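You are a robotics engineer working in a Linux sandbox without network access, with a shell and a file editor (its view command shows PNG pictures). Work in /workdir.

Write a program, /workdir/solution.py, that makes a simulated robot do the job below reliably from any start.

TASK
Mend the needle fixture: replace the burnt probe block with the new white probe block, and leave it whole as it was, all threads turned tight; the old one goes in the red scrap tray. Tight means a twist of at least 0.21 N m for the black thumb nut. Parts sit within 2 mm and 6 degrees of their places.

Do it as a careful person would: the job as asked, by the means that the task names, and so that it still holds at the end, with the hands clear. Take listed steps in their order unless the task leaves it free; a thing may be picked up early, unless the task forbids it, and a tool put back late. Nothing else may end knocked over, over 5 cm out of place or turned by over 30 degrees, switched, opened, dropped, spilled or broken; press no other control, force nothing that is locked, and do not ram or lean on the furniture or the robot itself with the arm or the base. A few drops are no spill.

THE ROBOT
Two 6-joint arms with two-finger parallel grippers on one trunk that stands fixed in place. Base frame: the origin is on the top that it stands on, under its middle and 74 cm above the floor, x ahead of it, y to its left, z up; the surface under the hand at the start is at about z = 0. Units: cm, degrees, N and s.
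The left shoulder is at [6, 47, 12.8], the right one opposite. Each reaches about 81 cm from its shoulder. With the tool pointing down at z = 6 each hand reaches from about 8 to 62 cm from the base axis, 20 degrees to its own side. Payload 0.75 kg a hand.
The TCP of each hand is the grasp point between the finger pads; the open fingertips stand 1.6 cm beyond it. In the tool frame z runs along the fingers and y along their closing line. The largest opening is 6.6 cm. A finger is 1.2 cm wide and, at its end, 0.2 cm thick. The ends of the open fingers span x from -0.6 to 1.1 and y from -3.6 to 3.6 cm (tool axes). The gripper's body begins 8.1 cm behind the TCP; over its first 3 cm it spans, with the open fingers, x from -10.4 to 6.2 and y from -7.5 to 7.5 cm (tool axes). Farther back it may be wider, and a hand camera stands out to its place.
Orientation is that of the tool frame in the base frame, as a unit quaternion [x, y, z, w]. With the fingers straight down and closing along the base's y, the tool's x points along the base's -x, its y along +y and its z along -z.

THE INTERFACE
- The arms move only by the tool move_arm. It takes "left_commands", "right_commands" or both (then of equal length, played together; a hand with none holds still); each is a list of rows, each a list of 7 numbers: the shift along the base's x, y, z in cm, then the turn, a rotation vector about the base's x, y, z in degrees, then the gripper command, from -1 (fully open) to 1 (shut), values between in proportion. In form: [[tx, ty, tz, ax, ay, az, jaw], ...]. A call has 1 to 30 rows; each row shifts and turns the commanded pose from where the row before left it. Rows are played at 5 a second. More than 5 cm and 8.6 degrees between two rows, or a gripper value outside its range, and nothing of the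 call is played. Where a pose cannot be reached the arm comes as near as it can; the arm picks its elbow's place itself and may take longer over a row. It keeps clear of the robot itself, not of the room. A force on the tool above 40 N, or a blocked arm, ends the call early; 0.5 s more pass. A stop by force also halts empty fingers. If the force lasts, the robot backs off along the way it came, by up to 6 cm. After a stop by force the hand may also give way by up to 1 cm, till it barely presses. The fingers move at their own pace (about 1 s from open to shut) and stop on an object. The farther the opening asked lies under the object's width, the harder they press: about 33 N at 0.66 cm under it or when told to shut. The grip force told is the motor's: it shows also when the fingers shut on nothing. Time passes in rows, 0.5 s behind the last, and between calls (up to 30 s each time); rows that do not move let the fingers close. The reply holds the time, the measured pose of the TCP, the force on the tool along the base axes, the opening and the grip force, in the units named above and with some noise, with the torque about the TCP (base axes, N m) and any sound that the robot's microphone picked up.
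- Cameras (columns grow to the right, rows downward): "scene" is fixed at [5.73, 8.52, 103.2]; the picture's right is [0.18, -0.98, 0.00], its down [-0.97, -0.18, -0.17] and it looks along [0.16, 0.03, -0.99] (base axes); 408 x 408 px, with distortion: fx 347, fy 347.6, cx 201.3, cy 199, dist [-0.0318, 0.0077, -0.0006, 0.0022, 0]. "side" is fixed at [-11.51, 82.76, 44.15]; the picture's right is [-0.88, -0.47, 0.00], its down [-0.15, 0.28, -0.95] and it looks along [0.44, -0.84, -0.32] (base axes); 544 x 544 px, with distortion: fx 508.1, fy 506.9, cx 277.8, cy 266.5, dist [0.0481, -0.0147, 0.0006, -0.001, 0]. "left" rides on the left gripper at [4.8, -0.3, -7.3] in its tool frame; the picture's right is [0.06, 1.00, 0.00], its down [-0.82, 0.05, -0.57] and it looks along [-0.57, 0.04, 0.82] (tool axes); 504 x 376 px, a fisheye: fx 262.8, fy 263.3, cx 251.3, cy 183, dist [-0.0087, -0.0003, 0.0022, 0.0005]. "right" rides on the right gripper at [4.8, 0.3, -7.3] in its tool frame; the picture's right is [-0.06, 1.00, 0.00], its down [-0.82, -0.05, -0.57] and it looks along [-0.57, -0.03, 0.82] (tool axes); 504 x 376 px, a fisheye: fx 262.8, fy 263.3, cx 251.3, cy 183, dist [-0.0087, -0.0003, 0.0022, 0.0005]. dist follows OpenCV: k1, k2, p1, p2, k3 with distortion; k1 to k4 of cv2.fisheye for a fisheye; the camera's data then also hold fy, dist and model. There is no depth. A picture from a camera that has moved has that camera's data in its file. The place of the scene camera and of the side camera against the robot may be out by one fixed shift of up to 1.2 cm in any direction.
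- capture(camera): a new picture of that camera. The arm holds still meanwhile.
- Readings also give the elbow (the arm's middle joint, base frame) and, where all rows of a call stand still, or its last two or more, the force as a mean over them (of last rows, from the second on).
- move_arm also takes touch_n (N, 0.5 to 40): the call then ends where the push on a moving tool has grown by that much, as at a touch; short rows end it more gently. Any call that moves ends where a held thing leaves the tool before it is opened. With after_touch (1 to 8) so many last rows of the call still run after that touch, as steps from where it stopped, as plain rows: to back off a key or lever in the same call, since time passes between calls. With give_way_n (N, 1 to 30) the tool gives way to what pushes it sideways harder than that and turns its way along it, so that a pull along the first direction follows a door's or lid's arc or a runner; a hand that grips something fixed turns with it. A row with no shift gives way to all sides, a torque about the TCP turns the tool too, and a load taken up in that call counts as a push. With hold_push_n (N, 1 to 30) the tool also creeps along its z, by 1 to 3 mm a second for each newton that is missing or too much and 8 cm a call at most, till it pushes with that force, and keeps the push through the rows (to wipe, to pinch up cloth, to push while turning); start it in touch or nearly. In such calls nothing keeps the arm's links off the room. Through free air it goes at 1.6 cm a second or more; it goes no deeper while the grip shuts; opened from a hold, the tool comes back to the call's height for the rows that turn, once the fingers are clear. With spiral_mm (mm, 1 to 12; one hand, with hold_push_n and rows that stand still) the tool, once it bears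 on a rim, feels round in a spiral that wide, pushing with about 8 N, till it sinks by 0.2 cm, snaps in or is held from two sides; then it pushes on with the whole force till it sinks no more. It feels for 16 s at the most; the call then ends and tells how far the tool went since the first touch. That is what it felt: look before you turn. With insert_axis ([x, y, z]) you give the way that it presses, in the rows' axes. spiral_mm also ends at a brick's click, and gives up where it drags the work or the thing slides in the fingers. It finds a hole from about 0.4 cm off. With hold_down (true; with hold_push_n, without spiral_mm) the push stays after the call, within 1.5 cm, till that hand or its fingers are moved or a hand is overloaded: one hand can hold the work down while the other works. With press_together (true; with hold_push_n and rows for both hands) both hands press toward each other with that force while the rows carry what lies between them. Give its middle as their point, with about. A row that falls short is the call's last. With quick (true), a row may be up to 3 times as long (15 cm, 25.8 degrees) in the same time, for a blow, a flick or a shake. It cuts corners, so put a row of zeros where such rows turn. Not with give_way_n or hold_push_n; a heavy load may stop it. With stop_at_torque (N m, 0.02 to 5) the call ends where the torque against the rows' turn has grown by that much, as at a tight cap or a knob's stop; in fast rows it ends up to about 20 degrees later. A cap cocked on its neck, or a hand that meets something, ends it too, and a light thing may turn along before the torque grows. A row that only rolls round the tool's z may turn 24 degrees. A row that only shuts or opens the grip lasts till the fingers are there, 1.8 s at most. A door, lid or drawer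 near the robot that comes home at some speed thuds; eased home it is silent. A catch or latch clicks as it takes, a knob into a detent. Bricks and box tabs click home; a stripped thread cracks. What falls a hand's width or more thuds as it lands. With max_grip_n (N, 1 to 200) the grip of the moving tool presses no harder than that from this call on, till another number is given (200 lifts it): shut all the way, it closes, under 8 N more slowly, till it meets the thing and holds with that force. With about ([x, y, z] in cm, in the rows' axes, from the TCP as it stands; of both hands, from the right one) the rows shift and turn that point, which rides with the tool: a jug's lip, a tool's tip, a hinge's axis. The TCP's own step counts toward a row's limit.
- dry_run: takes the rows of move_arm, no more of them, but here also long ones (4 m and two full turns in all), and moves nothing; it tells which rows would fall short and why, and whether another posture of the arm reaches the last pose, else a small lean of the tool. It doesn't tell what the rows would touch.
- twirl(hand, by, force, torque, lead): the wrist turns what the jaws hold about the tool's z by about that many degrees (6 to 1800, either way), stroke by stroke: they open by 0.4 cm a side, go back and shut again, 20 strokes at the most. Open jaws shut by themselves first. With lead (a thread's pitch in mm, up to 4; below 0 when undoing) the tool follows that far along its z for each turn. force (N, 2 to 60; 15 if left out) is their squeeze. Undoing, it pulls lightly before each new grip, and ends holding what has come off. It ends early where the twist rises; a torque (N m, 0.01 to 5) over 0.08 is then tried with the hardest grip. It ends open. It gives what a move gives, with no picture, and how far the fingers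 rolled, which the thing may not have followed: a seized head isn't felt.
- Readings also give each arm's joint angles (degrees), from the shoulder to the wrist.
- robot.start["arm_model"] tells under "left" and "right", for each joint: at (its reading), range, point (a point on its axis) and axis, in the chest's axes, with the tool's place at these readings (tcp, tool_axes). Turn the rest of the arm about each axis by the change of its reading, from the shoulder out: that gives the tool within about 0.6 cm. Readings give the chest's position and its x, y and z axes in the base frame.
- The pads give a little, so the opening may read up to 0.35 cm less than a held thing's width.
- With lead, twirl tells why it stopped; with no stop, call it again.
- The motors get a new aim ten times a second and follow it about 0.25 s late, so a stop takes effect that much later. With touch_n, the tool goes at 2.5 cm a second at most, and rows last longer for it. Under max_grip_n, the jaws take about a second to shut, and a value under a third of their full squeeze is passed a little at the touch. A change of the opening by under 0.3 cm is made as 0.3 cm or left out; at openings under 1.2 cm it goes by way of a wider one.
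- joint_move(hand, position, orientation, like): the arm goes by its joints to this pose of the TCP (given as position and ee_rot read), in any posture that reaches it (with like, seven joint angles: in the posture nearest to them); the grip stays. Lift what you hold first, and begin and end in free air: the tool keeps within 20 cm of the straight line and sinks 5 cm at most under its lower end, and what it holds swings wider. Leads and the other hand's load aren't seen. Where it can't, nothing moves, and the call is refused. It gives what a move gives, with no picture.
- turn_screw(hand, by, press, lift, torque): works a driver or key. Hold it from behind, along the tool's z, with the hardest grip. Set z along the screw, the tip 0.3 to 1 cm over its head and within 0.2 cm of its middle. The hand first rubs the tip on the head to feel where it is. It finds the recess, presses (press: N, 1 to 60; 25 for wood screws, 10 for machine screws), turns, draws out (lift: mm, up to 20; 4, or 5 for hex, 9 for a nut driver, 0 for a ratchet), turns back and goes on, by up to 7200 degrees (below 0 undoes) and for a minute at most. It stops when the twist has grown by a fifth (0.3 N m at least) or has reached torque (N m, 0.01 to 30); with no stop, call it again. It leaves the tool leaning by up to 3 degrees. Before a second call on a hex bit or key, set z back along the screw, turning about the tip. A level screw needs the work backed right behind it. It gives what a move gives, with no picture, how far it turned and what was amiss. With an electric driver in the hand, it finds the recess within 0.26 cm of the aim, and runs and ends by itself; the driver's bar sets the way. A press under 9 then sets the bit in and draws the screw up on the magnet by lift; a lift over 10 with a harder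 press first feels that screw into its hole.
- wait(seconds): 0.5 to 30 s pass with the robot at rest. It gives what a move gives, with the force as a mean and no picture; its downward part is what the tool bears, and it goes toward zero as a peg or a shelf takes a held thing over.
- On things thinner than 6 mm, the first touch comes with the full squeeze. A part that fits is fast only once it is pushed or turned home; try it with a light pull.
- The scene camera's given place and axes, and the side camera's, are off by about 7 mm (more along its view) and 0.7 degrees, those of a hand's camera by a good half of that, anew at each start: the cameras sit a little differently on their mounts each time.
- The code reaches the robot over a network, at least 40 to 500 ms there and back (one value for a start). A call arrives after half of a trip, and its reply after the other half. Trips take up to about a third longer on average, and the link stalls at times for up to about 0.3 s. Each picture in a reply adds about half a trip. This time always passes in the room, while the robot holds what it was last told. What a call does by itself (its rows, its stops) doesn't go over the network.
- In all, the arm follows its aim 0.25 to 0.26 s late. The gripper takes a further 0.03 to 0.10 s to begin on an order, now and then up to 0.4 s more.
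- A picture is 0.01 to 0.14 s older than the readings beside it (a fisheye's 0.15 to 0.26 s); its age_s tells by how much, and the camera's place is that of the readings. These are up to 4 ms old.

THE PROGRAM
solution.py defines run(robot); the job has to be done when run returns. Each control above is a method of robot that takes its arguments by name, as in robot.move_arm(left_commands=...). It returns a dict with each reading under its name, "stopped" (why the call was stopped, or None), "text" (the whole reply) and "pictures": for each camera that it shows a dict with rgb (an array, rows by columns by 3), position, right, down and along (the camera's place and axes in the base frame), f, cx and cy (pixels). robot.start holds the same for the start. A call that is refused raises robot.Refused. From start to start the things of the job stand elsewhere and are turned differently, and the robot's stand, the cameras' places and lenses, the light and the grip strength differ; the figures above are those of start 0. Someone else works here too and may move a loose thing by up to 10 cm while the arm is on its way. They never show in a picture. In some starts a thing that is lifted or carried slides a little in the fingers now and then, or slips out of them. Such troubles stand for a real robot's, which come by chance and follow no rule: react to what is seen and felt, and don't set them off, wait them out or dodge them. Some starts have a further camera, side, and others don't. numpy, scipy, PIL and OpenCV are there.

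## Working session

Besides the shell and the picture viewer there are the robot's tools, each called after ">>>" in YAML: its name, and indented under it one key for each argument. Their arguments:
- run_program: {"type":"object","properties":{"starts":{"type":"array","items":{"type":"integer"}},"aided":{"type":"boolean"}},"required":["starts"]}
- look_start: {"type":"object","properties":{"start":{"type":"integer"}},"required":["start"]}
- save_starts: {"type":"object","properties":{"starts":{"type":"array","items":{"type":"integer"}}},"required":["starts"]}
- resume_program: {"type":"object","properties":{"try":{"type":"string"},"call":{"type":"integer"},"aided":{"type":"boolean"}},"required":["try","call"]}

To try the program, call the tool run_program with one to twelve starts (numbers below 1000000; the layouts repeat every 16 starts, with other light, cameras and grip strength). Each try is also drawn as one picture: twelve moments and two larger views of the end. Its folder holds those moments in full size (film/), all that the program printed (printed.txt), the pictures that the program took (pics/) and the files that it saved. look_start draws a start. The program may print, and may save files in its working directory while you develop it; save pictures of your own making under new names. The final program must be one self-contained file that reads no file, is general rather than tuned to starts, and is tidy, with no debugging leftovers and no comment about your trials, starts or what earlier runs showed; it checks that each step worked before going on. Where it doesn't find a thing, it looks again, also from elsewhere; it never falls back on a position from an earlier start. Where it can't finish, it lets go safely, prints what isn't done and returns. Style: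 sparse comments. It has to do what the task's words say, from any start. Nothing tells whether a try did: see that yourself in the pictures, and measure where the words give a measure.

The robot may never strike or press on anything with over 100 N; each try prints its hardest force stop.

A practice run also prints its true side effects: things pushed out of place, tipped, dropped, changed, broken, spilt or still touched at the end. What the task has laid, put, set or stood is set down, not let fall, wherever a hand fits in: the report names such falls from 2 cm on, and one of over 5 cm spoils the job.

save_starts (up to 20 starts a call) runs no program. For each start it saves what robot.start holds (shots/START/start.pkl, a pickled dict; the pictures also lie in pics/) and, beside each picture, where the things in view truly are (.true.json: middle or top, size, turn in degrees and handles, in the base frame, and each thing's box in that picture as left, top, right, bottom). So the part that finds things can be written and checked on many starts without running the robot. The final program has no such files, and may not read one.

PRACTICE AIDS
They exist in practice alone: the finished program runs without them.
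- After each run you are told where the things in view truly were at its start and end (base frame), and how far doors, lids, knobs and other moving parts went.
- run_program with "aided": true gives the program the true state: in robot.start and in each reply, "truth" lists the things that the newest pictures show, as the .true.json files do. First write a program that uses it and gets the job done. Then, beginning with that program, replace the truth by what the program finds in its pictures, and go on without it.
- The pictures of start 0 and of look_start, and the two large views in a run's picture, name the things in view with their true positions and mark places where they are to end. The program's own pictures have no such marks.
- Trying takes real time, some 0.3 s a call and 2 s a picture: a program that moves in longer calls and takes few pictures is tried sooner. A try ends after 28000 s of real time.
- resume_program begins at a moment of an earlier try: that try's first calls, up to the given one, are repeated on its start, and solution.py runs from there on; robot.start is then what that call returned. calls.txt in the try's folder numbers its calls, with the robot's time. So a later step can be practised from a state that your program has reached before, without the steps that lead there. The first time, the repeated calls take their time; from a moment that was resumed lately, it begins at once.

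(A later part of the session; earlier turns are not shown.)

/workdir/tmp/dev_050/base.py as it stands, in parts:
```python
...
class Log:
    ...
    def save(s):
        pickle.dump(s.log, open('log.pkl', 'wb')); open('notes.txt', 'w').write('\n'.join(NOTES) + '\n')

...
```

>>> run_program:
  starts: [243,259,275,291,258,263,262,270]

```text
start 243: the program ran to its end; ended at 778 s after 488 calls; force stops 0; side effects: none; picture: runs/051_start243/film.png
truly, at the start (base frame, cm): needle fixture middle [30.1, 7.6, 3.5], turned -97.0 degrees; blue probe block middle [30.3, 12.6, 3.9], turned -97.0 degrees; white probe block middle [17.9, -17.5, 2.1], turned -36.0 degrees; yellow probe block middle [29.1, 2.6, 3.9], turned -97.0 degrees; green guide plate middle [29.7, 7.6, 4.3], turned -97.0 degrees; black thumb nut middle [30.8, 16.3, 6.4], turned -97.0 degrees; black thumb nut middle [28.7, -1.1, 6.4], turned -97.0 degrees; burnt probe block middle [29.7, 7.6, 3.9], turned -97.0 degrees; red scrap tray top [3.0, -12.2, 0.4], turned -2.0 degrees; fixture leaflet middle [51.0, 1.0, 13.3], turned -97.0 degrees; red scrap tray middle [3.0, -12.2, 1.4], turned -2.0 degrees
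truly, at the end (base frame, cm): needle fixture middle [29.7, 7.5, 3.5], turned -97.0 degrees; blue probe block middle [30.0, 12.5, 3.9], turned -97.0 degrees; white probe block middle [29.4, 7.5, 3.9], turned -97.0 degrees; yellow probe block middle [28.7, 2.6, 3.9], turned -97.0 degrees; green guide plate middle [29.4, 7.5, 4.3], turned -97.0 degrees; black thumb nut middle [30.5, 16.3, 6.4], turned 68.0 degrees; black thumb nut middle [28.3, -1.2, 6.4], turned 26.0 degrees; burnt probe block middle [3.3, -13.2, 2.5], turned -2.0 degrees; red scrap tray top [3.0, -12.2, 0.4], turned -2.0 degrees; needle bin middle [58.5, 47.0, 3.0], turned -90.0 degrees; red scrap tray middle [3.0, -12.2, 1.4], turned -2.0 degrees
nut tightened to 0.43 N m as read
nut tightened to 0.39 N m as read
The fixture is mended.

start 259: the program ran to its end; ended at 790 s after 462 calls; force stops 0; side effects: none; picture: runs/051_start259/film.png
truly, at the start (base frame, cm): needle fixture middle [30.1, 7.6, 3.5], turned -97.0 degrees; blue probe block middle [30.3, 12.6, 3.9], turned -97.0 degrees; white probe block middle [17.9, -17.5, 2.1], turned -36.0 degrees; yellow probe block middle [29.1, 2.6, 3.9], turned -97.0 degrees; green guide plate middle [29.7, 7.6, 4.3], turned -97.0 degrees; black thumb nut middle [30.8, 16.3, 6.4], turned -97.0 degrees; black thumb nut middle [28.7, -1.1, 6.4], turned -97.0 degrees; burnt probe block middle [29.7, 7.6, 3.9], turned -97.0 degrees; red scrap tray top [3.0, -12.2, 0.4], turned -2.0 degrees; fixture leaflet middle [51.0, 1.0, 13.3], turned -97.0 degrees; red scrap tray middle [3.0, -12.2, 1.4], turned -2.0 degrees
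truly, at the end (base frame, cm): needle fixture middle [30.0, 7.5, 3.5], turned -97.0 degrees; blue probe block middle [30.3, 12.5, 3.9], turned -97.0 degrees; white probe block middle [29.7, 7.5, 3.9], turned -98.0 degrees; yellow probe block middle [29.0, 2.6, 3.9], turned -97.0 degrees; green guide plate middle [29.7, 7.6, 4.3], turned -98.0 degrees; black thumb nut middle [30.8, 16.3, 6.4], turned 71.0 degrees; black thumb nut middle [28.5, -1.2, 6.4], turned 6.0 degrees; burnt probe block middle [3.1, -13.6, 2.5], turned -2.0 degrees; red scrap tray top [3.0, -12.2, 0.4], turned -2.0 degrees; needle bin middle [58.5, 47.0, 3.0], turned -90.0 degrees; red scrap tray middle [3.0, -12.2, 1.4], turned -2.0 degrees
nut tightened to 0.41 N m as read
nut tightened to 0.44 N m as read
The fixture is mended.

start 275: the program ran to its end; ended at 781 s after 448 calls; force stops 0; side effects: none; picture: runs/051_start275/film.png
truly, at the start (base frame, cm): needle fixture middle [30.1, 7.6, 3.5], turned -97.0 degrees; blue probe block middle [30.3, 12.6, 3.9], turned -97.0 degrees; white probe block middle [17.9, -17.5, 2.1], turned -36.0 degrees; yellow probe block middle [29.1, 2.6, 3.9], turned -97.0 degrees; green guide plate middle [29.7, 7.6, 4.3], turned -97.0 degrees; black thumb nut middle [30.8, 16.3, 6.4], turned -97.0 degrees; black thumb nut middle [28.7, -1.1, 6.4], turned -97.0 degrees; burnt probe block middle [29.7, 7.6, 3.9], turned -97.0 degrees; red scrap tray top [3.0, -12.2, 0.4], turned -2.0 degrees; fixture leaflet middle [51.0, 1.0, 13.3], turned -97.0 degrees; red scrap tray middle [3.0, -12.2, 1.4], turned -2.0 degrees
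truly, at the end (base frame, cm): needle fixture middle [29.9, 7.6, 3.5], turned -97.0 degrees; blue probe block middle [30.2, 12.6, 3.9], turned -97.0 degrees; white probe block middle [29.6, 7.6, 3.9], turned -97.0 degrees; yellow probe block middle [29.0, 2.7, 3.9], turned -97.0 degrees; green guide plate middle [29.7, 7.6, 4.3], turned -97.0 degrees; black thumb nut middle [30.6, 16.4, 6.4], turned 56.0 degrees; black thumb nut middle [28.6, -1.1, 6.4], turned 33.0 degrees; burnt probe block middle [3.3, -13.4, 2.5], turned -2.0 degrees; red scrap tray top [3.0, -12.2, 0.4], turned -2.0 degrees; needle bin middle [58.5, 47.0, 3.0], turned -90.0 degrees; red scrap tray middle [3.0, -12.2, 1.4], turned -2.0 degrees
nut tightened to 0.37 N m as read
nut tightened to 0.44 N m as read
The fixture is mended.

start 291: the program ran to its end; ended at 794 s after 477 calls; force stops 0; side effects: none; picture: runs/051_start291/film.png
truly, at the start (base frame, cm): needle fixture middle [30.1, 7.6, 3.5], turned -97.0 degrees; blue probe block middle [30.3, 12.6, 3.9], turned -97.0 degrees; white probe block middle [17.9, -17.5, 2.1], turned -36.0 degrees; yellow probe block middle [29.1, 2.6, 3.9], turned -97.0 degrees; green guide plate middle [29.7, 7.6, 4.3], turned -97.0 degrees; black thumb nut middle [30.8, 16.3, 6.4], turned -97.0 degrees; black thumb nut middle [28.7, -1.1, 6.4], turned -97.0 degrees; burnt probe block middle [29.7, 7.6, 3.9], turned -97.0 degrees; red scrap tray top [3.0, -12.2, 0.4], turned -2.0 degrees; fixture leaflet middle [51.0, 1.0, 13.3], turned -97.0 degrees; red scrap tray middle [3.0, -12.2, 1.4], turned -2.0 degrees; needle bin middle [58.5, 47.0, 3.0], turned -90.0 degrees
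truly, at the end (base frame, cm): needle fixture middle [29.8, 7.7, 3.5], turned -96.0 degrees; blue probe block middle [30.0, 12.7, 3.9], turned -96.0 degrees; white probe block middle [29.5, 7.6, 3.9], turned -96.0 degrees; yellow probe block middle [29.0, 2.7, 3.9], turned -96.0 degrees; green guide plate middle [29.5, 7.6, 4.3], turned -96.0 degrees; black thumb nut middle [30.4, 16.4, 6.4], turned 24.0 degrees; black thumb nut middle [28.6, -1.1, 6.4], turned 21.0 degrees; burnt probe block middle [3.2, -13.7, 2.5], turned -2.0 degrees; red scrap tray top [3.0, -12.2, 0.4], turned -2.0 degrees; needle bin middle [58.5, 47.0, 3.0], turned -90.0 degrees; red scrap tray middle [3.0, -12.2, 1.4], turned -2.0 degrees
nut tightened to 0.41 N m as read
nut tightened to 0.39 N m as read
The fixture is mended.

start 258: the program ran to its end; ended at 814 s after 435 calls; force stops 0; side effects: none; picture: runs/051_start258/film.png
truly, at the start (base frame, cm): needle fixture middle [31.6, 3.8, 3.5], turned -90.0 degrees; blue probe block middle [31.3, 8.8, 3.9], turned -90.0 degrees; white probe block middle [24.2, -23.4, 2.1], turned 140.0 degrees; yellow probe block middle [31.3, -1.2, 3.9], turned -90.0 degrees; green guide plate middle [31.3, 3.8, 4.3], turned -90.0 degrees; black thumb nut middle [31.3, 12.6, 6.4], turned -90.0 degrees; black thumb nut middle [31.3, -5.0, 6.4], turned -90.0 degrees; burnt probe block middle [31.3, 3.8, 3.9], turned -90.0 degrees; red scrap tray top [13.7, -6.3, 0.4], turned -112.0 degrees; fixture leaflet middle [55.7, -12.8, 13.3], turned -106.0 degrees; red scrap tray middle [13.7, -6.3, 1.4], turned -112.0 degrees
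truly, at the end (base frame, cm): needle fixture middle [31.5, 3.9, 3.5], turned -90.0 degrees; blue probe block middle [31.1, 8.9, 3.9], turned -90.0 degrees; white probe block middle [31.1, 3.8, 3.9], turned 90.0 degrees; yellow probe block middle [31.1, -1.1, 3.9], turned -90.0 degrees; green guide plate middle [31.1, 3.8, 4.3], turned -89.0 degrees; black thumb nut middle [31.1, 12.7, 6.4], turned 20.0 degrees; black thumb nut middle [31.2, -4.9, 6.4], turned 42.0 degrees; burnt probe block middle [13.4, -6.4, 2.5], turned -22.0 degrees; red scrap tray top [13.7, -6.3, 0.4], turned -112.0 degrees; needle bin middle [63.5, 42.0, 3.0], turned -90.0 degrees; fixture leaflet middle [55.7, -12.8, 13.3], turned -106.0 degrees; red scrap tray middle [13.7, -6.3, 1.4], turned -112.0 degrees
the thumb nut is not where it was
nut tightened to 0.38 N m as read
nut tightened to 0.37 N m as read
The fixture is mended.

start 263: the program ran to its end; ended at 737 s after 429 calls; force stops 0; side effects: none; picture: runs/051_start263/film.png
truly, at the start (base frame, cm): needle fixture middle [36.6, 2.5, 3.5], turned -85.0 degrees; blue probe block middle [35.8, 7.4, 3.9], turned -85.0 degrees; white probe block middle [26.5, -13.2, 2.1], turned 135.0 degrees; yellow probe block middle [36.7, -2.5, 3.9], turned -85.0 degrees; green guide plate middle [36.3, 2.5, 4.3], turned -85.0 degrees; black thumb nut middle [35.4, 11.2, 6.4], turned -85.0 degrees; black thumb nut middle [37.1, -6.3, 6.4], turned -85.0 degrees; burnt probe block middle [36.3, 2.5, 3.9], turned -85.0 degrees; red scrap tray top [14.3, 0.5, 0.4], turned -13.0 degrees; fixture leaflet middle [60.1, -8.8, 13.3], turned -89.0 degrees; red scrap tray middle [14.3, 0.5, 1.4], turned -13.0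 degrees
truly, at the end (base frame, cm): needle fixture middle [36.4, 2.5, 3.5], turned -84.0 degrees; blue probe block middle [35.5, 7.4, 3.9], turned -84.0 degrees; white probe block middle [36.1, 2.5, 3.9], turned 97.0 degrees; yellow probe block middle [36.6, -2.5, 3.9], turned -84.0 degrees; green guide plate middle [36.0, 2.5, 4.3], turned -84.0 degrees; black thumb nut middle [35.1, 11.2, 6.4], turned 63.0 degrees; black thumb nut middle [37.1, -6.3, 6.4], turned 43.0 degrees; burnt probe block middle [16.2, 0.3, 2.5], turned -13.0 degrees; red scrap tray top [14.3, 0.5, 0.4], turned -13.0 degrees; needle bin middle [63.5, 52.0, 3.0], turned -90.0 degrees
nut tightened to 0.40 N m as read
nut tightened to 0.38 N m as read
The fixture is mended.

start 262: the program ran to its end; ended at 814 s after 444 calls; force stops 0; side effects: none; picture: runs/051_start262/film.png
truly, at the start (base frame, cm): needle fixture middle [22.2, 13.4, 3.5], turned -104.0 degrees; blue probe block middle [23.0, 18.3, 3.9], turned -104.0 degrees; white probe block middle [26.6, -12.3, 2.1], turned 66.0 degrees; yellow probe block middle [20.6, 8.6, 3.9], turned -104.0 degrees; green guide plate middle [21.8, 13.5, 4.3], turned -104.0 degrees; black thumb nut middle [23.9, 22.0, 6.4], turned -104.0 degrees; black thumb nut middle [19.8, 4.9, 6.4], turned -104.0 degrees; burnt probe block middle [21.8, 13.5, 3.9], turned -104.0 degrees; red scrap tray top [10.0, -13.9, 0.4], turned 94.0 degrees; fixture leaflet middle [46.1, -9.8, 13.3], turned -78.0 degrees; red scrap tray middle [10.0, -13.9, 1.4], turned 94.0 degrees
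truly, at the end (base frame, cm): needle fixture middle [22.0, 13.5, 3.5], turned -103.0 degrees; blue probe block middle [22.8, 18.4, 3.9], turned -103.0 degrees; white probe block middle [21.7, 13.5, 3.9], turned 77.0 degrees; yellow probe block middle [20.5, 8.7, 3.9], turned -103.0 degrees; green guide plate middle [21.6, 13.5, 4.3], turned -104.0 degrees; black thumb nut middle [23.7, 22.1, 6.4], turned 132.0 degrees; black thumb nut middle [19.7, 5.0, 6.4], turned -111.0 degrees; burnt probe block middle [9.8, -15.4, 2.5], turned -176.0 degrees; red scrap tray top [10.0, -13.9, 0.4], turned 94.0 degrees; needle bin middle [58.5, 47.0, 3.0], turned -90.0 degrees; fixture leaflet middle [46.1, -9.8, 13.3], turned -78.0 degrees; red scrap tray middle [10.0, -13.9, 1.4], turned 94.0 degrees
nut tightened to 0.42 N m as read
nut tightened to 0.37 N m as read
The fixture is mended.

start 270: the program ran to its end; ended at 864 s after 451 calls; force stops 0; side effects: none; picture: runs/051_start270/film.png
truly, at the start (base frame, cm): needle fixture middle [28.9, 15.3, 3.5], turned -131.0 degrees; blue probe block middle [31.9, 19.3, 3.9], turned -131.0 degrees; white probe block middle [26.5, -18.7, 2.1], turned -132.0 degrees; yellow probe block middle [25.4, 11.7, 3.9], turned -131.0 degrees; green guide plate middle [28.7, 15.5, 4.3], turned -131.0 degrees; black thumb nut middle [34.4, 22.2, 6.4], turned -131.0 degrees; black thumb nut middle [22.9, 8.8, 6.4], turned -131.0 degrees; burnt probe block middle [28.7, 15.5, 3.9], turned -131.0 degrees; red scrap tray top [10.3, -16.3, 0.4], turned 69.0 degrees; fixture leaflet middle [53.6, 4.3, 13.3], turned -84.0 degrees; red scrap tray middle [10.3, -16.3, 1.4], turned 69.0 degrees; needle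 bin middle [58.5, 57.0, 3.0], turned -90.0 degrees
truly, at the end (base frame, cm): needle fixture middle [28.7, 15.6, 3.5], turned -129.0 degrees; blue probe block middle [31.5, 19.7, 3.9], turned -129.0 degrees; white probe block middle [28.4, 15.8, 3.9], turned -129.0 degrees; yellow probe block middle [25.3, 11.9, 3.9], turned -129.0 degrees; green guide plate middle [28.3, 15.7, 4.3], turned -128.0 degrees; black thumb nut middle [33.9, 22.7, 6.4], turned -173.0 degrees; black thumb nut middle [22.9, 8.9, 6.4], turned 163.0 degrees; burnt probe block middle [10.1, -16.6, 2.5], turned 159.0 degrees; red scrap tray top [10.3, -16.3, 0.4], turned 69.0 degrees; needle bin middle [58.5, 57.0, 3.0], turned -90.0 degrees; red scrap tray middle [10.3, -16.3, 1.4], turned 69.0 degrees
nut tightened to 0.37 N m as read
nut tightened to 0.38 N m as read
The fixture is mended.
```

View /workdir/runs/051_start243/film.png

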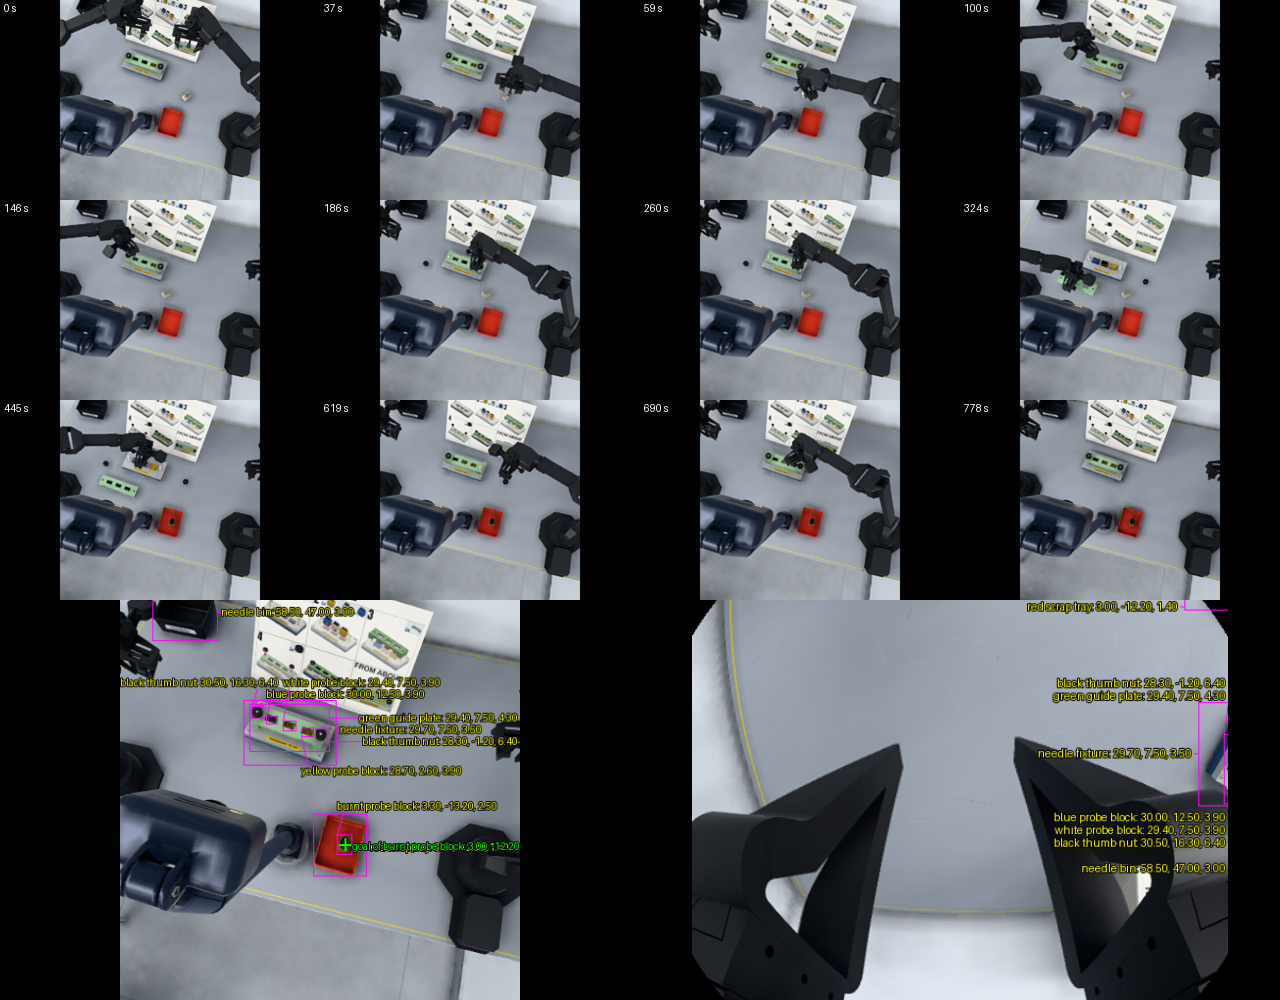

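>>> run_program:
  starts: [248,249,250,251,252,253,255,256,257,260,261,264]

```text
start 248: the program ran to its end; ended at 650 s after 393 calls; force stops 0; side effects: none; picture: runs/052_start248/film.png
truly, at the start (base frame, cm): needle fixture middle [35.8, 15.2, 3.5], turned -102.0 degrees; blue probe block middle [36.5, 20.1, 3.9], turned -102.0 degrees; white probe block middle [20.4, -5.5, 2.1], turned -49.0 degrees; yellow probe block middle [34.3, 10.3, 3.9], turned -102.0 degrees; green guide plate middle [35.4, 15.2, 4.3], turned -102.0 degrees; black thumb nut middle [37.3, 23.8, 6.4], turned -102.0 degrees; black thumb nut middle [33.5, 6.6, 6.4], turned -102.0 degrees; burnt probe block middle [35.4, 15.2, 3.9], turned -102.0 degrees; red scrap tray top [15.8, 8.2, 0.4], turned 94.0 degrees; fixture leaflet middle [56.9, 6.4, 13.3], turned -85.0 degrees; red scrap tray middle [15.8, 8.2, 1.4], turned 94.0 degrees
truly, at the end (base frame, cm): needle fixture middle [35.6, 15.3, 3.5], turned -103.0 degrees; blue probe block middle [36.3, 20.2, 3.9], turned -103.0 degrees; white probe block middle [35.3, 15.4, 3.9], turned -103.0 degrees; yellow probe block middle [34.1, 10.5, 3.9], turned -103.0 degrees; green guide plate middle [35.2, 15.4, 4.3], turned -103.0 degrees; black thumb nut middle [37.2, 24.0, 6.4], turned 89.0 degrees; black thumb nut middle [33.3, 6.8, 6.4], turned -115.0 degrees; burnt probe block middle [15.7, 8.2, 2.5], turned -86.0 degrees; red scrap tray top [15.8, 8.2, 0.4], turned 94.0 degrees; red scrap tray middle [15.8, 8.2, 1.4], turned 94.0 degrees; needle bin middle [63.5, 57.0, 3.0], turned -90.0 degrees
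nut tightened to 0.37 N m as read
nut tightened to 0.41 N m as read
The fixture is mended.

start 249: the program ran to its end; ended at 807 s after 464 calls; force stops 0; side effects: none; picture: runs/052_start249/film.png
truly, at the start (base frame, cm): needle fixture middle [27.1, 15.4, 3.5], turned -56.0 degrees; blue probe block middle [24.0, 19.4, 3.9], turned -56.0 degrees; white probe block middle [27.7, -7.4, 2.1], turned -104.0 degrees; yellow probe block middle [29.6, 11.1, 3.9], turned -56.0 degrees; green guide plate middle [26.8, 15.2, 4.3], turned -56.0 degrees; black thumb nut middle [21.9, 22.5, 6.4], turned -56.0 degrees; black thumb nut middle [31.8, 7.9, 6.4], turned -56.0 degrees; burnt probe block middle [26.8, 15.2, 3.9], turned -56.0 degrees; red scrap tray top [15.5, -12.6, 0.4], turned -141.0 degrees; fixture leaflet middle [51.7, 8.4, 13.3], turned -94.0 degrees; red scrap tray middle [15.5, -12.6, 1.4], turned -141.0 degrees
truly, at the end (base frame, cm): needle fixture middle [26.9, 15.6, 3.5], turned -56.0 degrees; blue probe block middle [23.8, 19.5, 3.9], turned -56.0 degrees; white probe block middle [26.6, 15.4, 3.9], turned -56.0 degrees; yellow probe block middle [29.5, 11.3, 3.9], turned -56.0 degrees; green guide plate middle [26.7, 15.3, 4.3], turned -56.0 degrees; black thumb nut middle [21.7, 22.6, 6.4], turned 105.0 degrees; black thumb nut middle [31.6, 8.1, 6.4], turned 21.0 degrees; burnt probe block middle [15.6, -12.9, 2.5], turned -51.0 degrees; red scrap tray top [15.5, -12.6, 0.4], turned -141.0 degrees; needle bin middle [58.5, 57.0, 3.0], turned -90.0 degrees; red scrap tray middle [15.5, -12.6, 1.4], turned -141.0 degrees; fixture leaflet middle [51.7, 8.4, 13.3], turned -94.0 degrees
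nut tightened to 0.39 N m as read
nut tightened to 0.43 N m as read
The fixture is mended.

start 250: the program ran to its end; ended at 757 s after 439 calls; force stops 0; side effects: none; picture: runs/052_start250/film.png
truly, at the start (base frame, cm): needle fixture middle [35.7, 10.3, 3.5], turned -92.0 degrees; blue probe block middle [35.6, 15.3, 3.9], turned -92.0 degrees; white probe block middle [11.8, -27.7, 2.1], turned -170.0 degrees; yellow probe block middle [35.2, 5.3, 3.9], turned -92.0 degrees; green guide plate middle [35.4, 10.3, 4.3], turned -92.0 degrees; black thumb nut middle [35.8, 19.1, 6.4], turned -92.0 degrees; black thumb nut middle [35.0, 1.5, 6.4], turned -92.0 degrees; burnt probe block middle [35.4, 10.3, 3.9], turned -92.0 degrees; red scrap tray top [26.7, -16.2, 0.4], turned -9.0 degrees; red scrap tray middle [26.7, -16.2, 1.4], turned -9.0 degrees; fixture leaflet middle [55.0, 4.6, 13.3], turned -85.0 degrees
truly, at the end (base frame, cm): needle fixture middle [35.5, 10.3, 3.5], turned -93.0 degrees; blue probe block middle [35.4, 15.3, 3.9], turned -93.0 degrees; white probe block middle [35.2, 10.3, 3.9], turned 87.0 degrees; yellow probe block middle [34.9, 5.3, 3.9], turned -93.0 degrees; green guide plate middle [35.2, 10.3, 4.3], turned -93.0 degrees; black thumb nut middle [35.6, 19.1, 6.4], turned 80.0 degrees; black thumb nut middle [34.7, 1.5, 6.4], turned -106.0 degrees; burnt probe block middle [26.7, -16.5, 2.5], turned -99.0 degrees; red scrap tray top [26.7, -16.2, 0.4], turned -9.0 degrees; red scrap tray middle [26.7, -16.2, 1.4], turned -9.0 degrees; needle bin middle [63.5, 47.0, 3.0], turned -90.0 degrees
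nut tightened to 0.38 N m as read
nut tightened to 0.38 N m as read
The fixture is mended.

start 251: the program ran to its end; ended at 709 s after 416 calls; force stops 0; side effects: none; picture: runs/052_start251/film.png
truly, at the start (base frame, cm): needle fixture middle [33.7, 22.3, 3.5], turned -120.0 degrees; blue probe block middle [35.9, 26.8, 3.9], turned -120.0 degrees; white probe block middle [23.5, -8.8, 2.1], turned -4.0 degrees; yellow probe block middle [30.9, 18.2, 3.9], turned -120.0 degrees; green guide plate middle [33.4, 22.5, 4.3], turned -120.0 degrees; black thumb nut middle [37.9, 30.1, 6.4], turned -120.0 degrees; black thumb nut middle [29.0, 14.9, 6.4], turned -120.0 degrees; burnt probe block middle [33.4, 22.5, 3.9], turned -120.0 degrees; red scrap tray top [31.3, 1.0, 0.4], turned -10.0 degrees; red scrap tray middle [31.3, 1.0, 1.4], turned -10.0 degrees
truly, at the end (base frame, cm): needle fixture middle [33.7, 22.4, 3.5], turned -120.0 degrees; blue probe block middle [35.9, 26.9, 3.9], turned -120.0 degrees; white probe block middle [33.4, 22.6, 3.9], turned 60.0 degrees; yellow probe block middle [30.9, 18.2, 3.9], turned -120.0 degrees; green guide plate middle [33.4, 22.6, 4.3], turned -120.0 degrees; black thumb nut middle [37.8, 30.1, 6.4], turned -164.0 degrees; black thumb nut middle [29.0, 14.9, 6.4], turned -34.0 degrees; burnt probe block middle [31.4, 1.2, 2.5], turned -99.0 degrees; red scrap tray top [31.3, 1.0, 0.4], turned -10.0 degrees; needle bin middle [63.5, 57.0, 3.0], turned -90.0 degrees
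nut tightened to 0.42 N m as read
nut tightened to 0.40 N m as read
The fixture is mended.

start 252: the program ran to its end; ended at 702 s after 403 calls; force stops 0; side effects: none; picture: runs/052_start252/film.png
truly, at the start (base frame, cm): needle fixture middle [38.0, 10.9, 3.5], turned -80.0 degrees; blue probe block middle [36.8, 15.7, 3.9], turned -80.0 degrees; white probe block middle [25.2, -6.4, 2.1], turned 119.0 degrees; yellow probe block middle [38.5, 5.9, 3.9], turned -80.0 degrees; green guide plate middle [37.7, 10.8, 4.3], turned -80.0 degrees; black thumb nut middle [36.2, 19.5, 6.4], turned -80.0 degrees; black thumb nut middle [39.2, 2.1, 6.4], turned -80.0 degrees; burnt probe block middle [37.7, 10.8, 3.9], turned -80.0 degrees; red scrap tray top [19.5, 12.5, 0.4], turned 60.0 degrees; fixture leaflet middle [60.1, -2.8, 13.3], turned -85.0 degrees; red scrap tray middle [19.5, 12.5, 1.4], turned 60.0 degrees
truly, at the end (base frame, cm): needle fixture middle [37.7, 10.9, 3.5], turned -81.0 degrees; blue probe block middle [36.6, 15.7, 3.9], turned -81.0 degrees; white probe block middle [37.4, 10.9, 3.9], turned 99.0 degrees; yellow probe block middle [38.2, 5.9, 3.9], turned -81.0 degrees; green guide plate middle [37.3, 10.8, 4.3], turned -81.0 degrees; black thumb nut middle [36.0, 19.5, 6.4], turned 80.0 degrees; black thumb nut middle [38.8, 2.1, 6.4], turned 121.0 degrees; burnt probe block middle [19.6, 12.6, 2.5], turned -121.0 degrees; red scrap tray top [19.5, 12.4, 0.4], turned 60.0 degrees; red scrap tray middle [19.5, 12.4, 1.4], turned 60.0 degrees; needle bin middle [63.5, 57.0, 3.0], turned -90.0 degrees
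nut tightened to 0.42 N m as read
nut tightened to 0.37 N m as read
The fixture is mended.

start 253: the program ran to its end; ended at 857 s after 459 calls; force stops 0; side effects: none; picture: runs/052_start253/film.png
truly, at the start (base frame, cm): needle fixture middle [28.4, 8.3, 3.5], turned -135.0 degrees; blue probe block middle [31.7, 12.1, 3.9], turned -135.0 degrees; white probe block middle [17.3, -24.1, 2.1], turned -89.0 degrees; yellow probe block middle [24.5, 5.1, 3.9], turned -135.0 degrees; green guide plate middle [28.1, 8.6, 4.3], turned -135.0 degrees; black thumb nut middle [34.4, 14.8, 6.4], turned -135.0 degrees; black thumb nut middle [21.8, 2.4, 6.4], turned -135.0 degrees; burnt probe block middle [28.1, 8.6, 3.9], turned -135.0 degrees; red scrap tray top [34.5, -15.7, 0.4], turned 95.0 degrees; red scrap tray middle [34.5, -15.7, 1.4], turned 95.0 degrees; fixture leaflet middle [53.7, -0.3, 13.3], turned -93.0 degrees
truly, at the end (base frame, cm): needle fixture middle [28.2, 8.4, 3.5], turned -134.0 degrees; blue probe block middle [31.5, 12.3, 3.9], turned -134.0 degrees; white probe block middle [28.0, 8.7, 3.9], turned -134.0 degrees; yellow probe block middle [24.5, 5.1, 3.9], turned -134.0 degrees; green guide plate middle [28.0, 8.7, 4.3], turned -134.0 degrees; black thumb nut middle [34.1, 15.0, 6.4], turned 93.0 degrees; black thumb nut middle [21.9, 2.4, 6.4], turned 168.0 degrees; burnt probe block middle [34.4, -15.9, 2.5], turned 95.0 degrees; red scrap tray top [34.5, -15.7, 0.4], turned 95.0 degrees; red scrap tray middle [34.5, -15.7, 1.4], turned 95.0 degrees; needle bin middle [58.5, 47.0, 3.0], turned -90.0 degrees
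nut tightened to 0.41 N m as read
nut tightened to 0.40 N m as read
The fixture is mended.

start 255: the program ran to its end; ended at 708 s after 396 calls; force stops 0; side effects: none; picture: runs/052_start255/film.png
truly, at the start (base frame, cm): needle fixture middle [34.4, -3.0, 3.5], turned -94.0 degrees; blue probe block middle [34.3, 2.0, 3.9], turned -94.0 degrees; white probe block middle [4.7, -11.4, 2.1], turned -160.0 degrees; yellow probe block middle [33.7, -8.0, 3.9], turned -94.0 degrees; green guide plate middle [34.0, -3.0, 4.3], turned -94.0 degrees; black thumb nut middle [34.6, 5.8, 6.4], turned -94.0 degrees; black thumb nut middle [33.5, -11.8, 6.4], turned -94.0 degrees; burnt probe block middle [34.0, -3.0, 3.9], turned -94.0 degrees; red scrap tray top [17.9, -6.1, 0.4], turned -121.0 degrees; fixture leaflet middle [60.7, -2.9, 13.3], turned -89.0 degrees; red scrap tray middle [17.9, -6.1, 1.4], turned -121.0 degrees
truly, at the end (base frame, cm): needle fixture middle [34.1, -3.0, 3.5], turned -93.0 degrees; blue probe block middle [34.1, 2.0, 3.9], turned -93.0 degrees; white probe block middle [33.8, -3.0, 3.9], turned -93.0 degrees; yellow probe block middle [33.5, -8.0, 3.9], turned -93.0 degrees; green guide plate middle [33.7, -2.9, 4.3], turned -93.0 degrees; black thumb nut middle [34.3, 5.8, 6.4], turned 41.0 degrees; black thumb nut middle [33.3, -11.8, 6.4], turned 20.0 degrees; burnt probe block middle [17.7, -6.3, 2.5], turned -121.0 degrees; red scrap tray top [17.9, -6.1, 0.4], turned -121.0 degrees; needle bin middle [63.5, 42.0, 3.0], turned -90.0 degrees; red scrap tray middle [17.9, -6.1, 1.4], turned -121.0 degrees
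nut tightened to 0.39 N m as read
nut tightened to 0.42 N m as read
The fixture is mended.

start 256: the program ran to its end; ended at 864 s after 449 calls; force stops 0; side effects: none; picture: runs/052_start256/film.png
truly, at the start (base frame, cm): needle fixture middle [28.0, 20.5, 3.5], turned -90.0 degrees; blue probe block middle [27.7, 25.5, 3.9], turned -90.0 degrees; white probe block middle [20.7, 0.4, 2.1], turned -17.0 degrees; yellow probe block middle [27.7, 15.5, 3.9], turned -90.0 degrees; green guide plate middle [27.7, 20.5, 4.3], turned -90.0 degrees; black thumb nut middle [27.7, 29.3, 6.4], turned -90.0 degrees; black thumb nut middle [27.7, 11.7, 6.4], turned -90.0 degrees; burnt probe block middle [27.7, 20.5, 3.9], turned -90.0 degrees; red scrap tray top [21.9, -22.4, 0.4], turned -136.0 degrees; fixture leaflet middle [51.0, 3.0, 13.3], turned -94.0 degrees; red scrap tray middle [21.9, -22.4, 1.4], turned -136.0 degrees; needle bin middle [58.5, 57.0, 3.0], turned -90.0 degrees
truly, at the end (base frame, cm): needle fixture middle [28.1, 20.6, 3.5], turned -92.0 degrees; blue probe block middle [27.9, 25.6, 3.9], turned -92.0 degrees; white probe block middle [27.7, 20.6, 3.9], turned -92.0 degrees; yellow probe block middle [27.6, 15.6, 3.9], turned -92.0 degrees; green guide plate middle [27.8, 20.5, 4.3], turned -92.0 degrees; black thumb nut middle [28.0, 29.4, 6.4], turned -127.0 degrees; black thumb nut middle [27.4, 11.8, 6.4], turned -12.0 degrees; burnt probe block middle [21.8, -22.7, 2.5], turned -46.0 degrees; red scrap tray top [21.9, -22.4, 0.4], turned -136.0 degrees; red scrap tray middle [21.9, -22.4, 1.4], turned -136.0 degrees; needle bin middle [58.5, 57.0, 3.0], turned -90.0 degrees
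stopped in row 11 (left hand): the held thing left the tool; the commanded pose is now the measured one
nut tightened to 0.38 N m as read
nut tightened to 0.42 N m as read
The fixture is mended.

start 257: the program ran to its end; ended at 833 s after 492 calls; force stops 0; side effects: none; picture: runs/052_start257/film.png
truly, at the start (base frame, cm): needle fixture middle [35.0, 8.2, 3.5], turned -101.0 degrees; blue probe block middle [35.5, 13.2, 3.9], turned -101.0 degrees; white probe block middle [13.5, -23.6, 2.1], turned -180.0 degrees; yellow probe block middle [33.7, 3.4, 3.9], turned -101.0 degrees; green guide plate middle [34.6, 8.3, 4.3], turned -101.0 degrees; black thumb nut middle [36.2, 16.9, 6.4], turned -101.0 degrees; black thumb nut middle [33.0, -0.4, 6.4], turned -101.0 degrees; burnt probe block middle [34.6, 8.3, 3.9], turned -101.0 degrees; red scrap tray top [17.7, -8.1, 0.4], turned -162.0 degrees; red scrap tray middle [17.7, -8.1, 1.4], turned -162.0 degrees; fixture leaflet middle [59.4, -4.6, 13.3], turned -90.0 degrees
truly, at the end (base frame, cm): needle fixture middle [34.5, 8.4, 3.5], turned -99.0 degrees; blue probe block middle [35.0, 13.4, 3.9], turned -99.0 degrees; white probe block middle [34.2, 8.5, 3.9], turned 81.0 degrees; yellow probe block middle [33.4, 3.5, 3.9], turned -99.0 degrees; green guide plate middle [34.2, 8.4, 4.3], turned -99.0 degrees; black thumb nut middle [35.6, 17.1, 6.4], turned 79.0 degrees; black thumb nut middle [32.8, -0.2, 6.4], turned 10.0 degrees; burnt probe block middle [17.8, -8.3, 2.5], turned -72.0 degrees; red scrap tray top [17.7, -8.1, 0.4], turned -162.0 degrees; needle bin middle [63.5, 52.0, 3.0], turned -90.0 degrees; red scrap tray middle [17.7, -8.1, 1.4],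 turned -162.0 degrees
the guide plate has shifted in the fingers
stopped in row 1 (left hand): the held thing left the tool; the commanded pose is now the measured one
nut tightened to 0.43 N m as read
nut tightened to 0.37 N m as read
The fixture is mended.

start 260: the program ran to its end; ended at 839 s after 420 calls; force stops 0; side effects: none; picture: runs/052_start260/film.png
truly, at the start (base frame, cm): needle fixture middle [33.9, 5.7, 3.5], turned -92.0 degrees; blue probe block middle [33.8, 10.7, 3.9], turned -92.0 degrees; white probe block middle [26.6, -15.9, 2.1], turned -54.0 degrees; yellow probe block middle [33.4, 0.8, 3.9], turned -92.0 degrees; green guide plate middle [33.6, 5.8, 4.3], turned -92.0 degrees; black thumb nut middle [34.0, 14.5, 6.4], turned -92.0 degrees; black thumb nut middle [33.2, -3.0, 6.4], turned -92.0 degrees; burnt probe block middle [33.6, 5.8, 3.9], turned -92.0 degrees; red scrap tray top [19.1, -2.9, 0.4], turned 69.0 degrees; fixture leaflet middle [53.8, 6.8, 13.3], turned -88.0 degrees; red scrap tray middle [19.1, -2.9, 1.4], turned 69.0 degrees
truly, at the end (base frame, cm): needle fixture middle [33.8, 5.8, 3.5], turned -93.0 degrees; blue probe block middle [33.8, 10.8, 3.9], turned -93.0 degrees; white probe block middle [33.5, 5.8, 3.9], turned -93.0 degrees; yellow probe block middle [33.2, 0.8, 3.9], turned -93.0 degrees; green guide plate middle [33.5, 5.8, 4.3], turned -93.0 degrees; black thumb nut middle [34.0, 14.6, 6.4], turned 73.0 degrees; black thumb nut middle [33.0, -3.0, 6.4], turned 65.0 degrees; burnt probe block middle [19.1, -3.0, 2.5], turned -111.0 degrees; red scrap tray top [19.1, -2.9, 0.4], turned 69.0 degrees; needle bin middle [63.5, 47.0, 3.0], turned -90.0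 degrees; red scrap tray middle [19.1, -2.9, 1.4], turned 69.0 degrees; fixture leaflet middle [53.8, 6.8, 13.3], turned -88.0 degrees
nut tightened to 0.40 N m as read
nut tightened to 0.44 N m as read
The fixture is mended.

start 261: the program ran to its end; ended at 718 s after 437 calls; force stops 0; side effects: none; picture: runs/052_start261/film.png
truly, at the start (base frame, cm): needle fixture middle [34.2, 1.5, 3.5], turned -98.0 degrees; blue probe block middle [34.5, 6.5, 3.9], turned -98.0 degrees; white probe block middle [32.5, -21.9, 2.1], turned 46.0 degrees; yellow probe block middle [33.1, -3.4, 3.9], turned -98.0 degrees; green guide plate middle [33.8, 1.5, 4.3], turned -98.0 degrees; black thumb nut middle [35.0, 10.3, 6.4], turned -98.0 degrees; black thumb nut middle [32.6, -7.2, 6.4], turned -98.0 degrees; burnt probe block middle [33.8, 1.5, 3.9], turned -98.0 degrees; red scrap tray top [15.9, -15.3, 0.4], turned -125.0 degrees; fixture leaflet middle [54.7, -8.0, 13.3], turned -89.0 degrees; red scrap tray middle [15.9, -15.3, 1.4], turned -125.0 degrees
truly, at the end (base frame, cm): needle fixture middle [33.9, 1.6, 3.5], turned -97.0 degrees; blue probe block middle [34.2, 6.6, 3.9], turned -97.0 degrees; white probe block middle [33.6, 1.6, 3.9], turned 83.0 degrees; yellow probe block middle [33.0, -3.4, 3.9], turned -97.0 degrees; green guide plate middle [33.5, 1.6, 4.3], turned -97.0 degrees; black thumb nut middle [34.7, 10.3, 6.4], turned 97.0 degrees; black thumb nut middle [32.5, -7.1, 6.4], turned 42.0 degrees; burnt probe block middle [16.0, -15.6, 2.5], turned -36.0 degrees; red scrap tray top [16.0, -15.3, 0.4], turned -125.0 degrees; needle bin middle [58.5, 42.0, 3.0], turned -90.0 degrees; red scrap tray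 middle [16.0, -15.3, 1.4], turned -125.0 degrees; fixture leaflet middle [54.7, -8.0, 13.3], turned -89.0 degrees
nut tightened to 0.39 N m as read
nut tightened to 0.41 N m as read
The fixture is mended.

start 264: the program ran to its end; ended at 44 s after 20 calls; force stops 0; side effects: none; picture: runs/052_start264/film.png
truly, at the start (base frame, cm): needle fixture middle [35.8, 15.1, 3.5], turned -102.0 degrees; blue probe block middle [36.5, 20.1, 3.9], turned -102.0 degrees; white probe block middle [20.4, -5.5, 2.1], turned -49.0 degrees; yellow probe block middle [34.3, 10.3, 3.9], turned -102.0 degrees; green guide plate middle [35.4, 15.2, 4.3], turned -102.0 degrees; black thumb nut middle [37.3, 23.8, 6.4], turned -102.0 degrees; black thumb nut middle [33.5, 6.6, 6.4], turned -102.0 degrees; burnt probe block middle [35.4, 15.2, 3.9], turned -102.0 degrees; red scrap tray top [15.8, 8.2, 0.4], turned 94.0 degrees; fixture leaflet middle [56.9, 6.4, 13.3], turned -85.0 degrees; red scrap tray middle [15.8, 8.2, 1.4], turned 94.0 degrees
truly, at the end (base frame, cm): needle fixture middle [35.8, 15.1, 3.5], turned -102.0 degrees; blue probe block middle [36.5, 20.1, 3.9], turned -102.0 degrees; white probe block middle [20.4, -5.5, 2.1], turned -49.0 degrees; yellow probe block middle [34.3, 10.3, 3.9], turned -102.0 degrees; green guide plate middle [35.4, 15.2, 4.3], turned -102.0 degrees; black thumb nut middle [37.3, 23.8, 6.4], turned -102.0 degrees; black thumb nut middle [33.5, 6.6, 6.4], turned -102.0 degrees; burnt probe block middle [35.4, 15.2, 3.9], turned -102.0 degrees; red scrap tray top [15.8, 8.2, 0.4], turned 94.0 degrees; red scrap tray middle [15.8, 8.2, 1.4], turned 94.0 degrees; needle bin middle [63.5,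 57.0, 3.0], turned -90.0 degrees
the white block is out of reach
the white block is out of reach
the white block is out of reach
the white block is out of reach
the white block is out of reach
the white block is out of reach
Not done: find the white block, undo a nut, undo a nut, lift the plate off, scrap the burnt block, fit the white block, put the plate back, tighten a nut, tighten a nut
```

```bash
cd /workdir; ls runs/052_start264/pics; cat runs/052_start264/calls.txt; grep -n "def search" -A48 dev/find.py; grep -n "class BareTable" -A45 dev/find.py; grep -n "WHITE_PATTERN" -B1 -A3 dev/find.py dev/parts.py; grep -n "def cream" -A6 dev/*.py;  grep -n "def colours" -A12 dev/*.py
```

```text
000_left.json
000_left.png
000_right.json
000_right.png
000_scene.json
000_scene.png
000_side.json
000_side.png
004_scene.json
004_scene.png
007_right.json
007_right.png
009_right.json
009_right.png
013_left.json
013_left.png
016_left.json
016_left.png
1 2.9 s move_arm
2 7.2 s move_arm
3 7.3 s capture
4 16.8 s move_arm
5 16.9 s capture
6 20.4 s move_arm
7 20.5 s capture
8 25.4 s move_arm
9 28.6 s move_arm
10 28.7 s capture
11 32.2 s move_arm
12 32.3 s capture
13 35.4 s move_arm
14 36.6 s move_arm
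15 37.9 s move_arm
16 39.1 s move_arm
17 40.4 s move_arm
18 41.6 s move_arm
19 42.9 s move_arm
20 44.1 s move_arm
72:def search(view, eye, pattern, centre, radius, mask=None, keep=3):
73-    """Likely poses of a thing on the table, best first, each with its score."""
74-    height, reach, yaws, terms = pattern
75-    c, seen, P = chart(view, eye, centre, radius + reach, height, mask)
76-    maps = [np.where(seen, tint(c), 0.2).astype(np.float32) for gain, tint, _ in terms]
77-    scores = np.array([sum(gain * cv2.filter2D(m, -1, stencil(boxes, yaw, reach))
78-                           for m, (gain, _, boxes) in zip(maps, terms)) for yaw in yaws])
79-    best = scores.max(0).astype(np.float32)
80-    best[np.linalg.norm(P[..., :2] - centre[:2], axis=-1) > radius] = -1
81-    tops = np.argwhere((best == cv2.dilate(best, np.ones((15, 15)))) & (best > 0.25))
82-    tops = sorted(map(tuple, tops), key=lambda i: -best[i])[:keep]
83-    return [(flat(*P[i][:2], 0, yaws[scores[(slice(None),) + i].argmax()]), best[i]) for i in tops]
84-
85-
86-class BareTable:
87-    """Where a picture shows the bare table top."""
88-
89-    def __init__(self, view, eye):
90-        c, seen, P = chart(view, eye, (25, 0), 50, 0)
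91-        c = cv2.GaussianBlur(c, (0, 0), 1.5)
92-        slope = np.hypot(*(np.abs(np.gradient(c, CELL, axis=a)).max(-1) for a in (0, 1)))
93-        plain = seen & (slope < 0.13) & (np.abs(c.mean(-1) + 0.15) < 0.4) & (np.ptp(c, axis=-1) < 0.15)
94-        disc = cv2.getStructuringElement(cv2.MORPH_ELLIPSE, (11, 11))
95-        labels = cv2.connectedComponents(cv2.morphologyEx(plain.astype(np.uint8), cv2.MORPH_OPEN, disc))[1]
96-        self.bare = (labels > 0) & (np.bincount(labels.ravel())[labels] * CELL ** 2 > 300)
97-        self.corner = P[0, 0, :2]
98-
99-    def at(self, points):
100-        i = np.clip(np.round((points[..., :2] - self.corner) / CELL).astype(int), 0, len(self.bare) - 1)
101-        return self.bare[i[..., 1], i[..., 0]]
102-
103-    def block(self, p, radius):
104-        rows, columns = np.indices(self.bare.shape) * CELL
105-        self.bare &= np.hypot(self.corner[0] + columns - p[0], self.corner[1] + rows - p[1]) > radius
106-
107-    def around(self, p, radius):
108-        a = turns(360, 10)
109-        return self.at(p[:2] + radius * np.c_[np.cos(a), np.sin(a)]).mean()
110-
111-
112-def turns(span, step):
113-    return np.radians(np.arange(0, span, step))
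114-
115-
116-# a pattern is its height, its reach, the turns to try, and terms of gain, tint and stencil
117-WINDOWS = [(x, 0, 1.6, 1.1) for x in (-5, 0, 5)]
118-PLATE_TERMS = [(1, green, [(0, 0, 10, 2.7)] + WINDOWS), (-0.5, green, [(0, 0, 12, 4.7), (0, 0, 10.3, 3)])]
119-SHUT_PATTERN = 5.3, 13, turns(360, 4), PLATE_TERMS + [(0.5, yellow, [(0, -4.8, 5, 2)])]
120-OPEN_PATTERN = 4.0, 9, turns(360, 6), [(0.5, blue, [(-5, 0, 1.8, 1.3)]), (0.5, yellow, [(5, 0, 1.8, 1.3)]),
86:class BareTable:
87-    """Where a picture shows the bare table top."""
88-
89-    def __init__(self, view, eye):
90-        c, seen, P = chart(view, eye, (25, 0), 50, 0)
91-        c = cv2.GaussianBlur(c, (0, 0), 1.5)
92-        slope = np.hypot(*(np.abs(np.gradient(c, CELL, axis=a)).max(-1) for a in (0, 1)))
93-        plain = seen & (slope < 0.13) & (np.abs(c.mean(-1) + 0.15) < 0.4) & (np.ptp(c, axis=-1) < 0.15)
94-        disc = cv2.getStructuringElement(cv2.MORPH_ELLIPSE, (11, 11))
95-        labels = cv2.connectedComponents(cv2.morphologyEx(plain.astype(np.uint8), cv2.MORPH_OPEN, disc))[1]
96-        self.bare = (labels > 0) & (np.bincount(labels.ravel())[labels] * CELL ** 2 > 300)
97-        self.corner = P[0, 0, :2]
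98-
99-    def at(self, points):
100-        i = np.clip(np.round((points[..., :2] - self.corner) / CELL).astype(int), 0, len(self.bare) - 1)
101-        return self.bare[i[..., 1], i[..., 0]]
102-
103-    def block(self, p, radius):
104-        rows, columns = np.indices(self.bare.shape) * CELL
105-        self.bare &= np.hypot(self.corner[0] + columns - p[0], self.corner[1] + rows - p[1]) > radius
106-
107-    def around(self, p, radius):
108-        a = turns(360, 10)
109-        return self.at(p[:2] + radius * np.c_[np.cos(a), np.sin(a)]).mean()
110-
111-
112-def turns(span, step):
113-    return np.radians(np.arange(0, span, step))
114-
115-
116-# a pattern is its height, its reach, the turns to try, and terms of gain, tint and stencil
117-WINDOWS = [(x, 0, 1.6, 1.1) for x in (-5, 0, 5)]
118-PLATE_TERMS = [(1, green, [(0, 0, 10, 2.7)] + WINDOWS), (-0.5, green, [(0, 0, 12, 4.7), (0, 0, 10.3, 3)])]
119-SHUT_PATTERN = 5.3, 13, turns(360, 4), PLATE_TERMS + [(0.5, yellow, [(0, -4.8, 5, 2)])]
120-OPEN_PATTERN = 4.0, 9, turns(360, 6), [(0.5, blue, [(-5, 0, 1.8, 1.3)]), (0.5, yellow, [(5, 0, 1.8, 1.3)]),
121-                                       (0.8, yellow, [(0, -4.2, 4.6, 1.2)])]
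122-PLATE_PATTERN = 2.6, 13, turns(180, 4), PLATE_TERMS
123-TRAY_PATTERN = 2.4, 10.5, turns(180, 6), [(1, red, [(0, 0, 6.5, 5)]), (-0.5, red, [(0, 0, 8, 6.5), (0, 0, 6.5, 5)])]
124-AROUND = [(0, 0, 4.5, 4.5), (0, 0, 3, 3)]
125-WHITE_PATTERN = 2.7, 5, [0], [(1, cream, [(0, 0, 1.3, 1.3)]), (-1, cream, AROUND), (-0.4, unlike_table, AROUND)]
126-BURNT_PATTERN = 2.4, 5, [0], [(0.7, dark, [(0, 0, 1.4, 1.4)]), (0.6, brown, [(0, 0, 2, 2)]),
127-                              (-0.5, unlike_table, AROUND)]
128-SCRAP_PATTERN = 2.8, 3, [0], [(1, dark, [(0, 0, 1.3, 1.3)])]
129-NUT_PATTERN = 1.4, 4, [0], [(1, black, [(0, 0, 1.1, 1.1)]), (-0.7, unlike_table, [(0, 0, 3, 3), (0, 0, 2, 2)])]
dev/find.py-124-AROUND = [(0, 0, 4.5, 4.5), (0, 0, 3, 3)]
dev/find.py:125:WHITE_PATTERN = 2.7, 5, [0], [(1, cream, [(0, 0, 1.3, 1.3)]), (-1, cream, AROUND), (-0.4, unlike_table, AROUND)]
dev/find.py-126-BURNT_PATTERN = 2.4, 5, [0], [(0.7, dark, [(0, 0, 1.4, 1.4)]), (0.6, brown, [(0, 0, 2, 2)]),
dev/find.py-127-                              (-0.5, unlike_table, AROUND)]
dev/find.py-128-SCRAP_PATTERN = 2.8, 3, [0], [(1, dark, [(0, 0, 1.3, 1.3)])]
dev/find.py:43:def cream(c):
dev/find.py-44-    return ramp(c[..., :2].min(-1) - c[..., 2], 0.03, 0.2) * ramp(c[..., 1], -0.7, -0.4) * (1 - red(c))
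dev/find.py-45-
dev/find.py-46-
dev/find.py-47-def dark(c):
dev/find.py-48-    return ramp(-c[..., 1], 0.2, 0.6) * (1 - red(c))
dev/find.py-49-
dev/find.py:4:def colours(view, uv):
dev/find.py-5-    """Log colour against the table's."""
dev/find.py-6-    log = np.log(view.soft + 12)
dev/find.py-7-    grey = (np.ptp(log, axis=2) < 0.4) & (log[..., 1] > 4.2)
dev/find.py-8-    return view.sample(uv, log) - np.median(log[grey] if grey.any() else log[0], axis=0)
dev/find.py-9-
dev/find.py-10-
dev/find.py-11-def chart(view, eye, centre, half, z, mask=None):
dev/find.py-12-    """The plane at height z seen from above: its colours, where it is in sight, and its points."""
dev/find.py-13-    steps = np.arange(-half, half + CELL / 2, CELL)
dev/find.py-14-    P = np.stack(np.meshgrid(centre[0] + steps, centre[1] + steps, [z], indexing='xy'), -1)[:, :, 0]
dev/find.py-15-    Q = apply(inv(eye), P)
dev/find.py-16-    uv = view.project(Q)
```

```bash
cd /workdir; python3 -c "
from PIL import Image
import glob
f=sorted(glob.glob('runs/052_start264/pics/0*_scene.png'))[-1]; print(f)
Image.open(f).convert('RGB').resize((1020,1020),Image.LANCZOS).save('tmp/a.png')"
```

```text
runs/052_start264/pics/004_scene.png
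```

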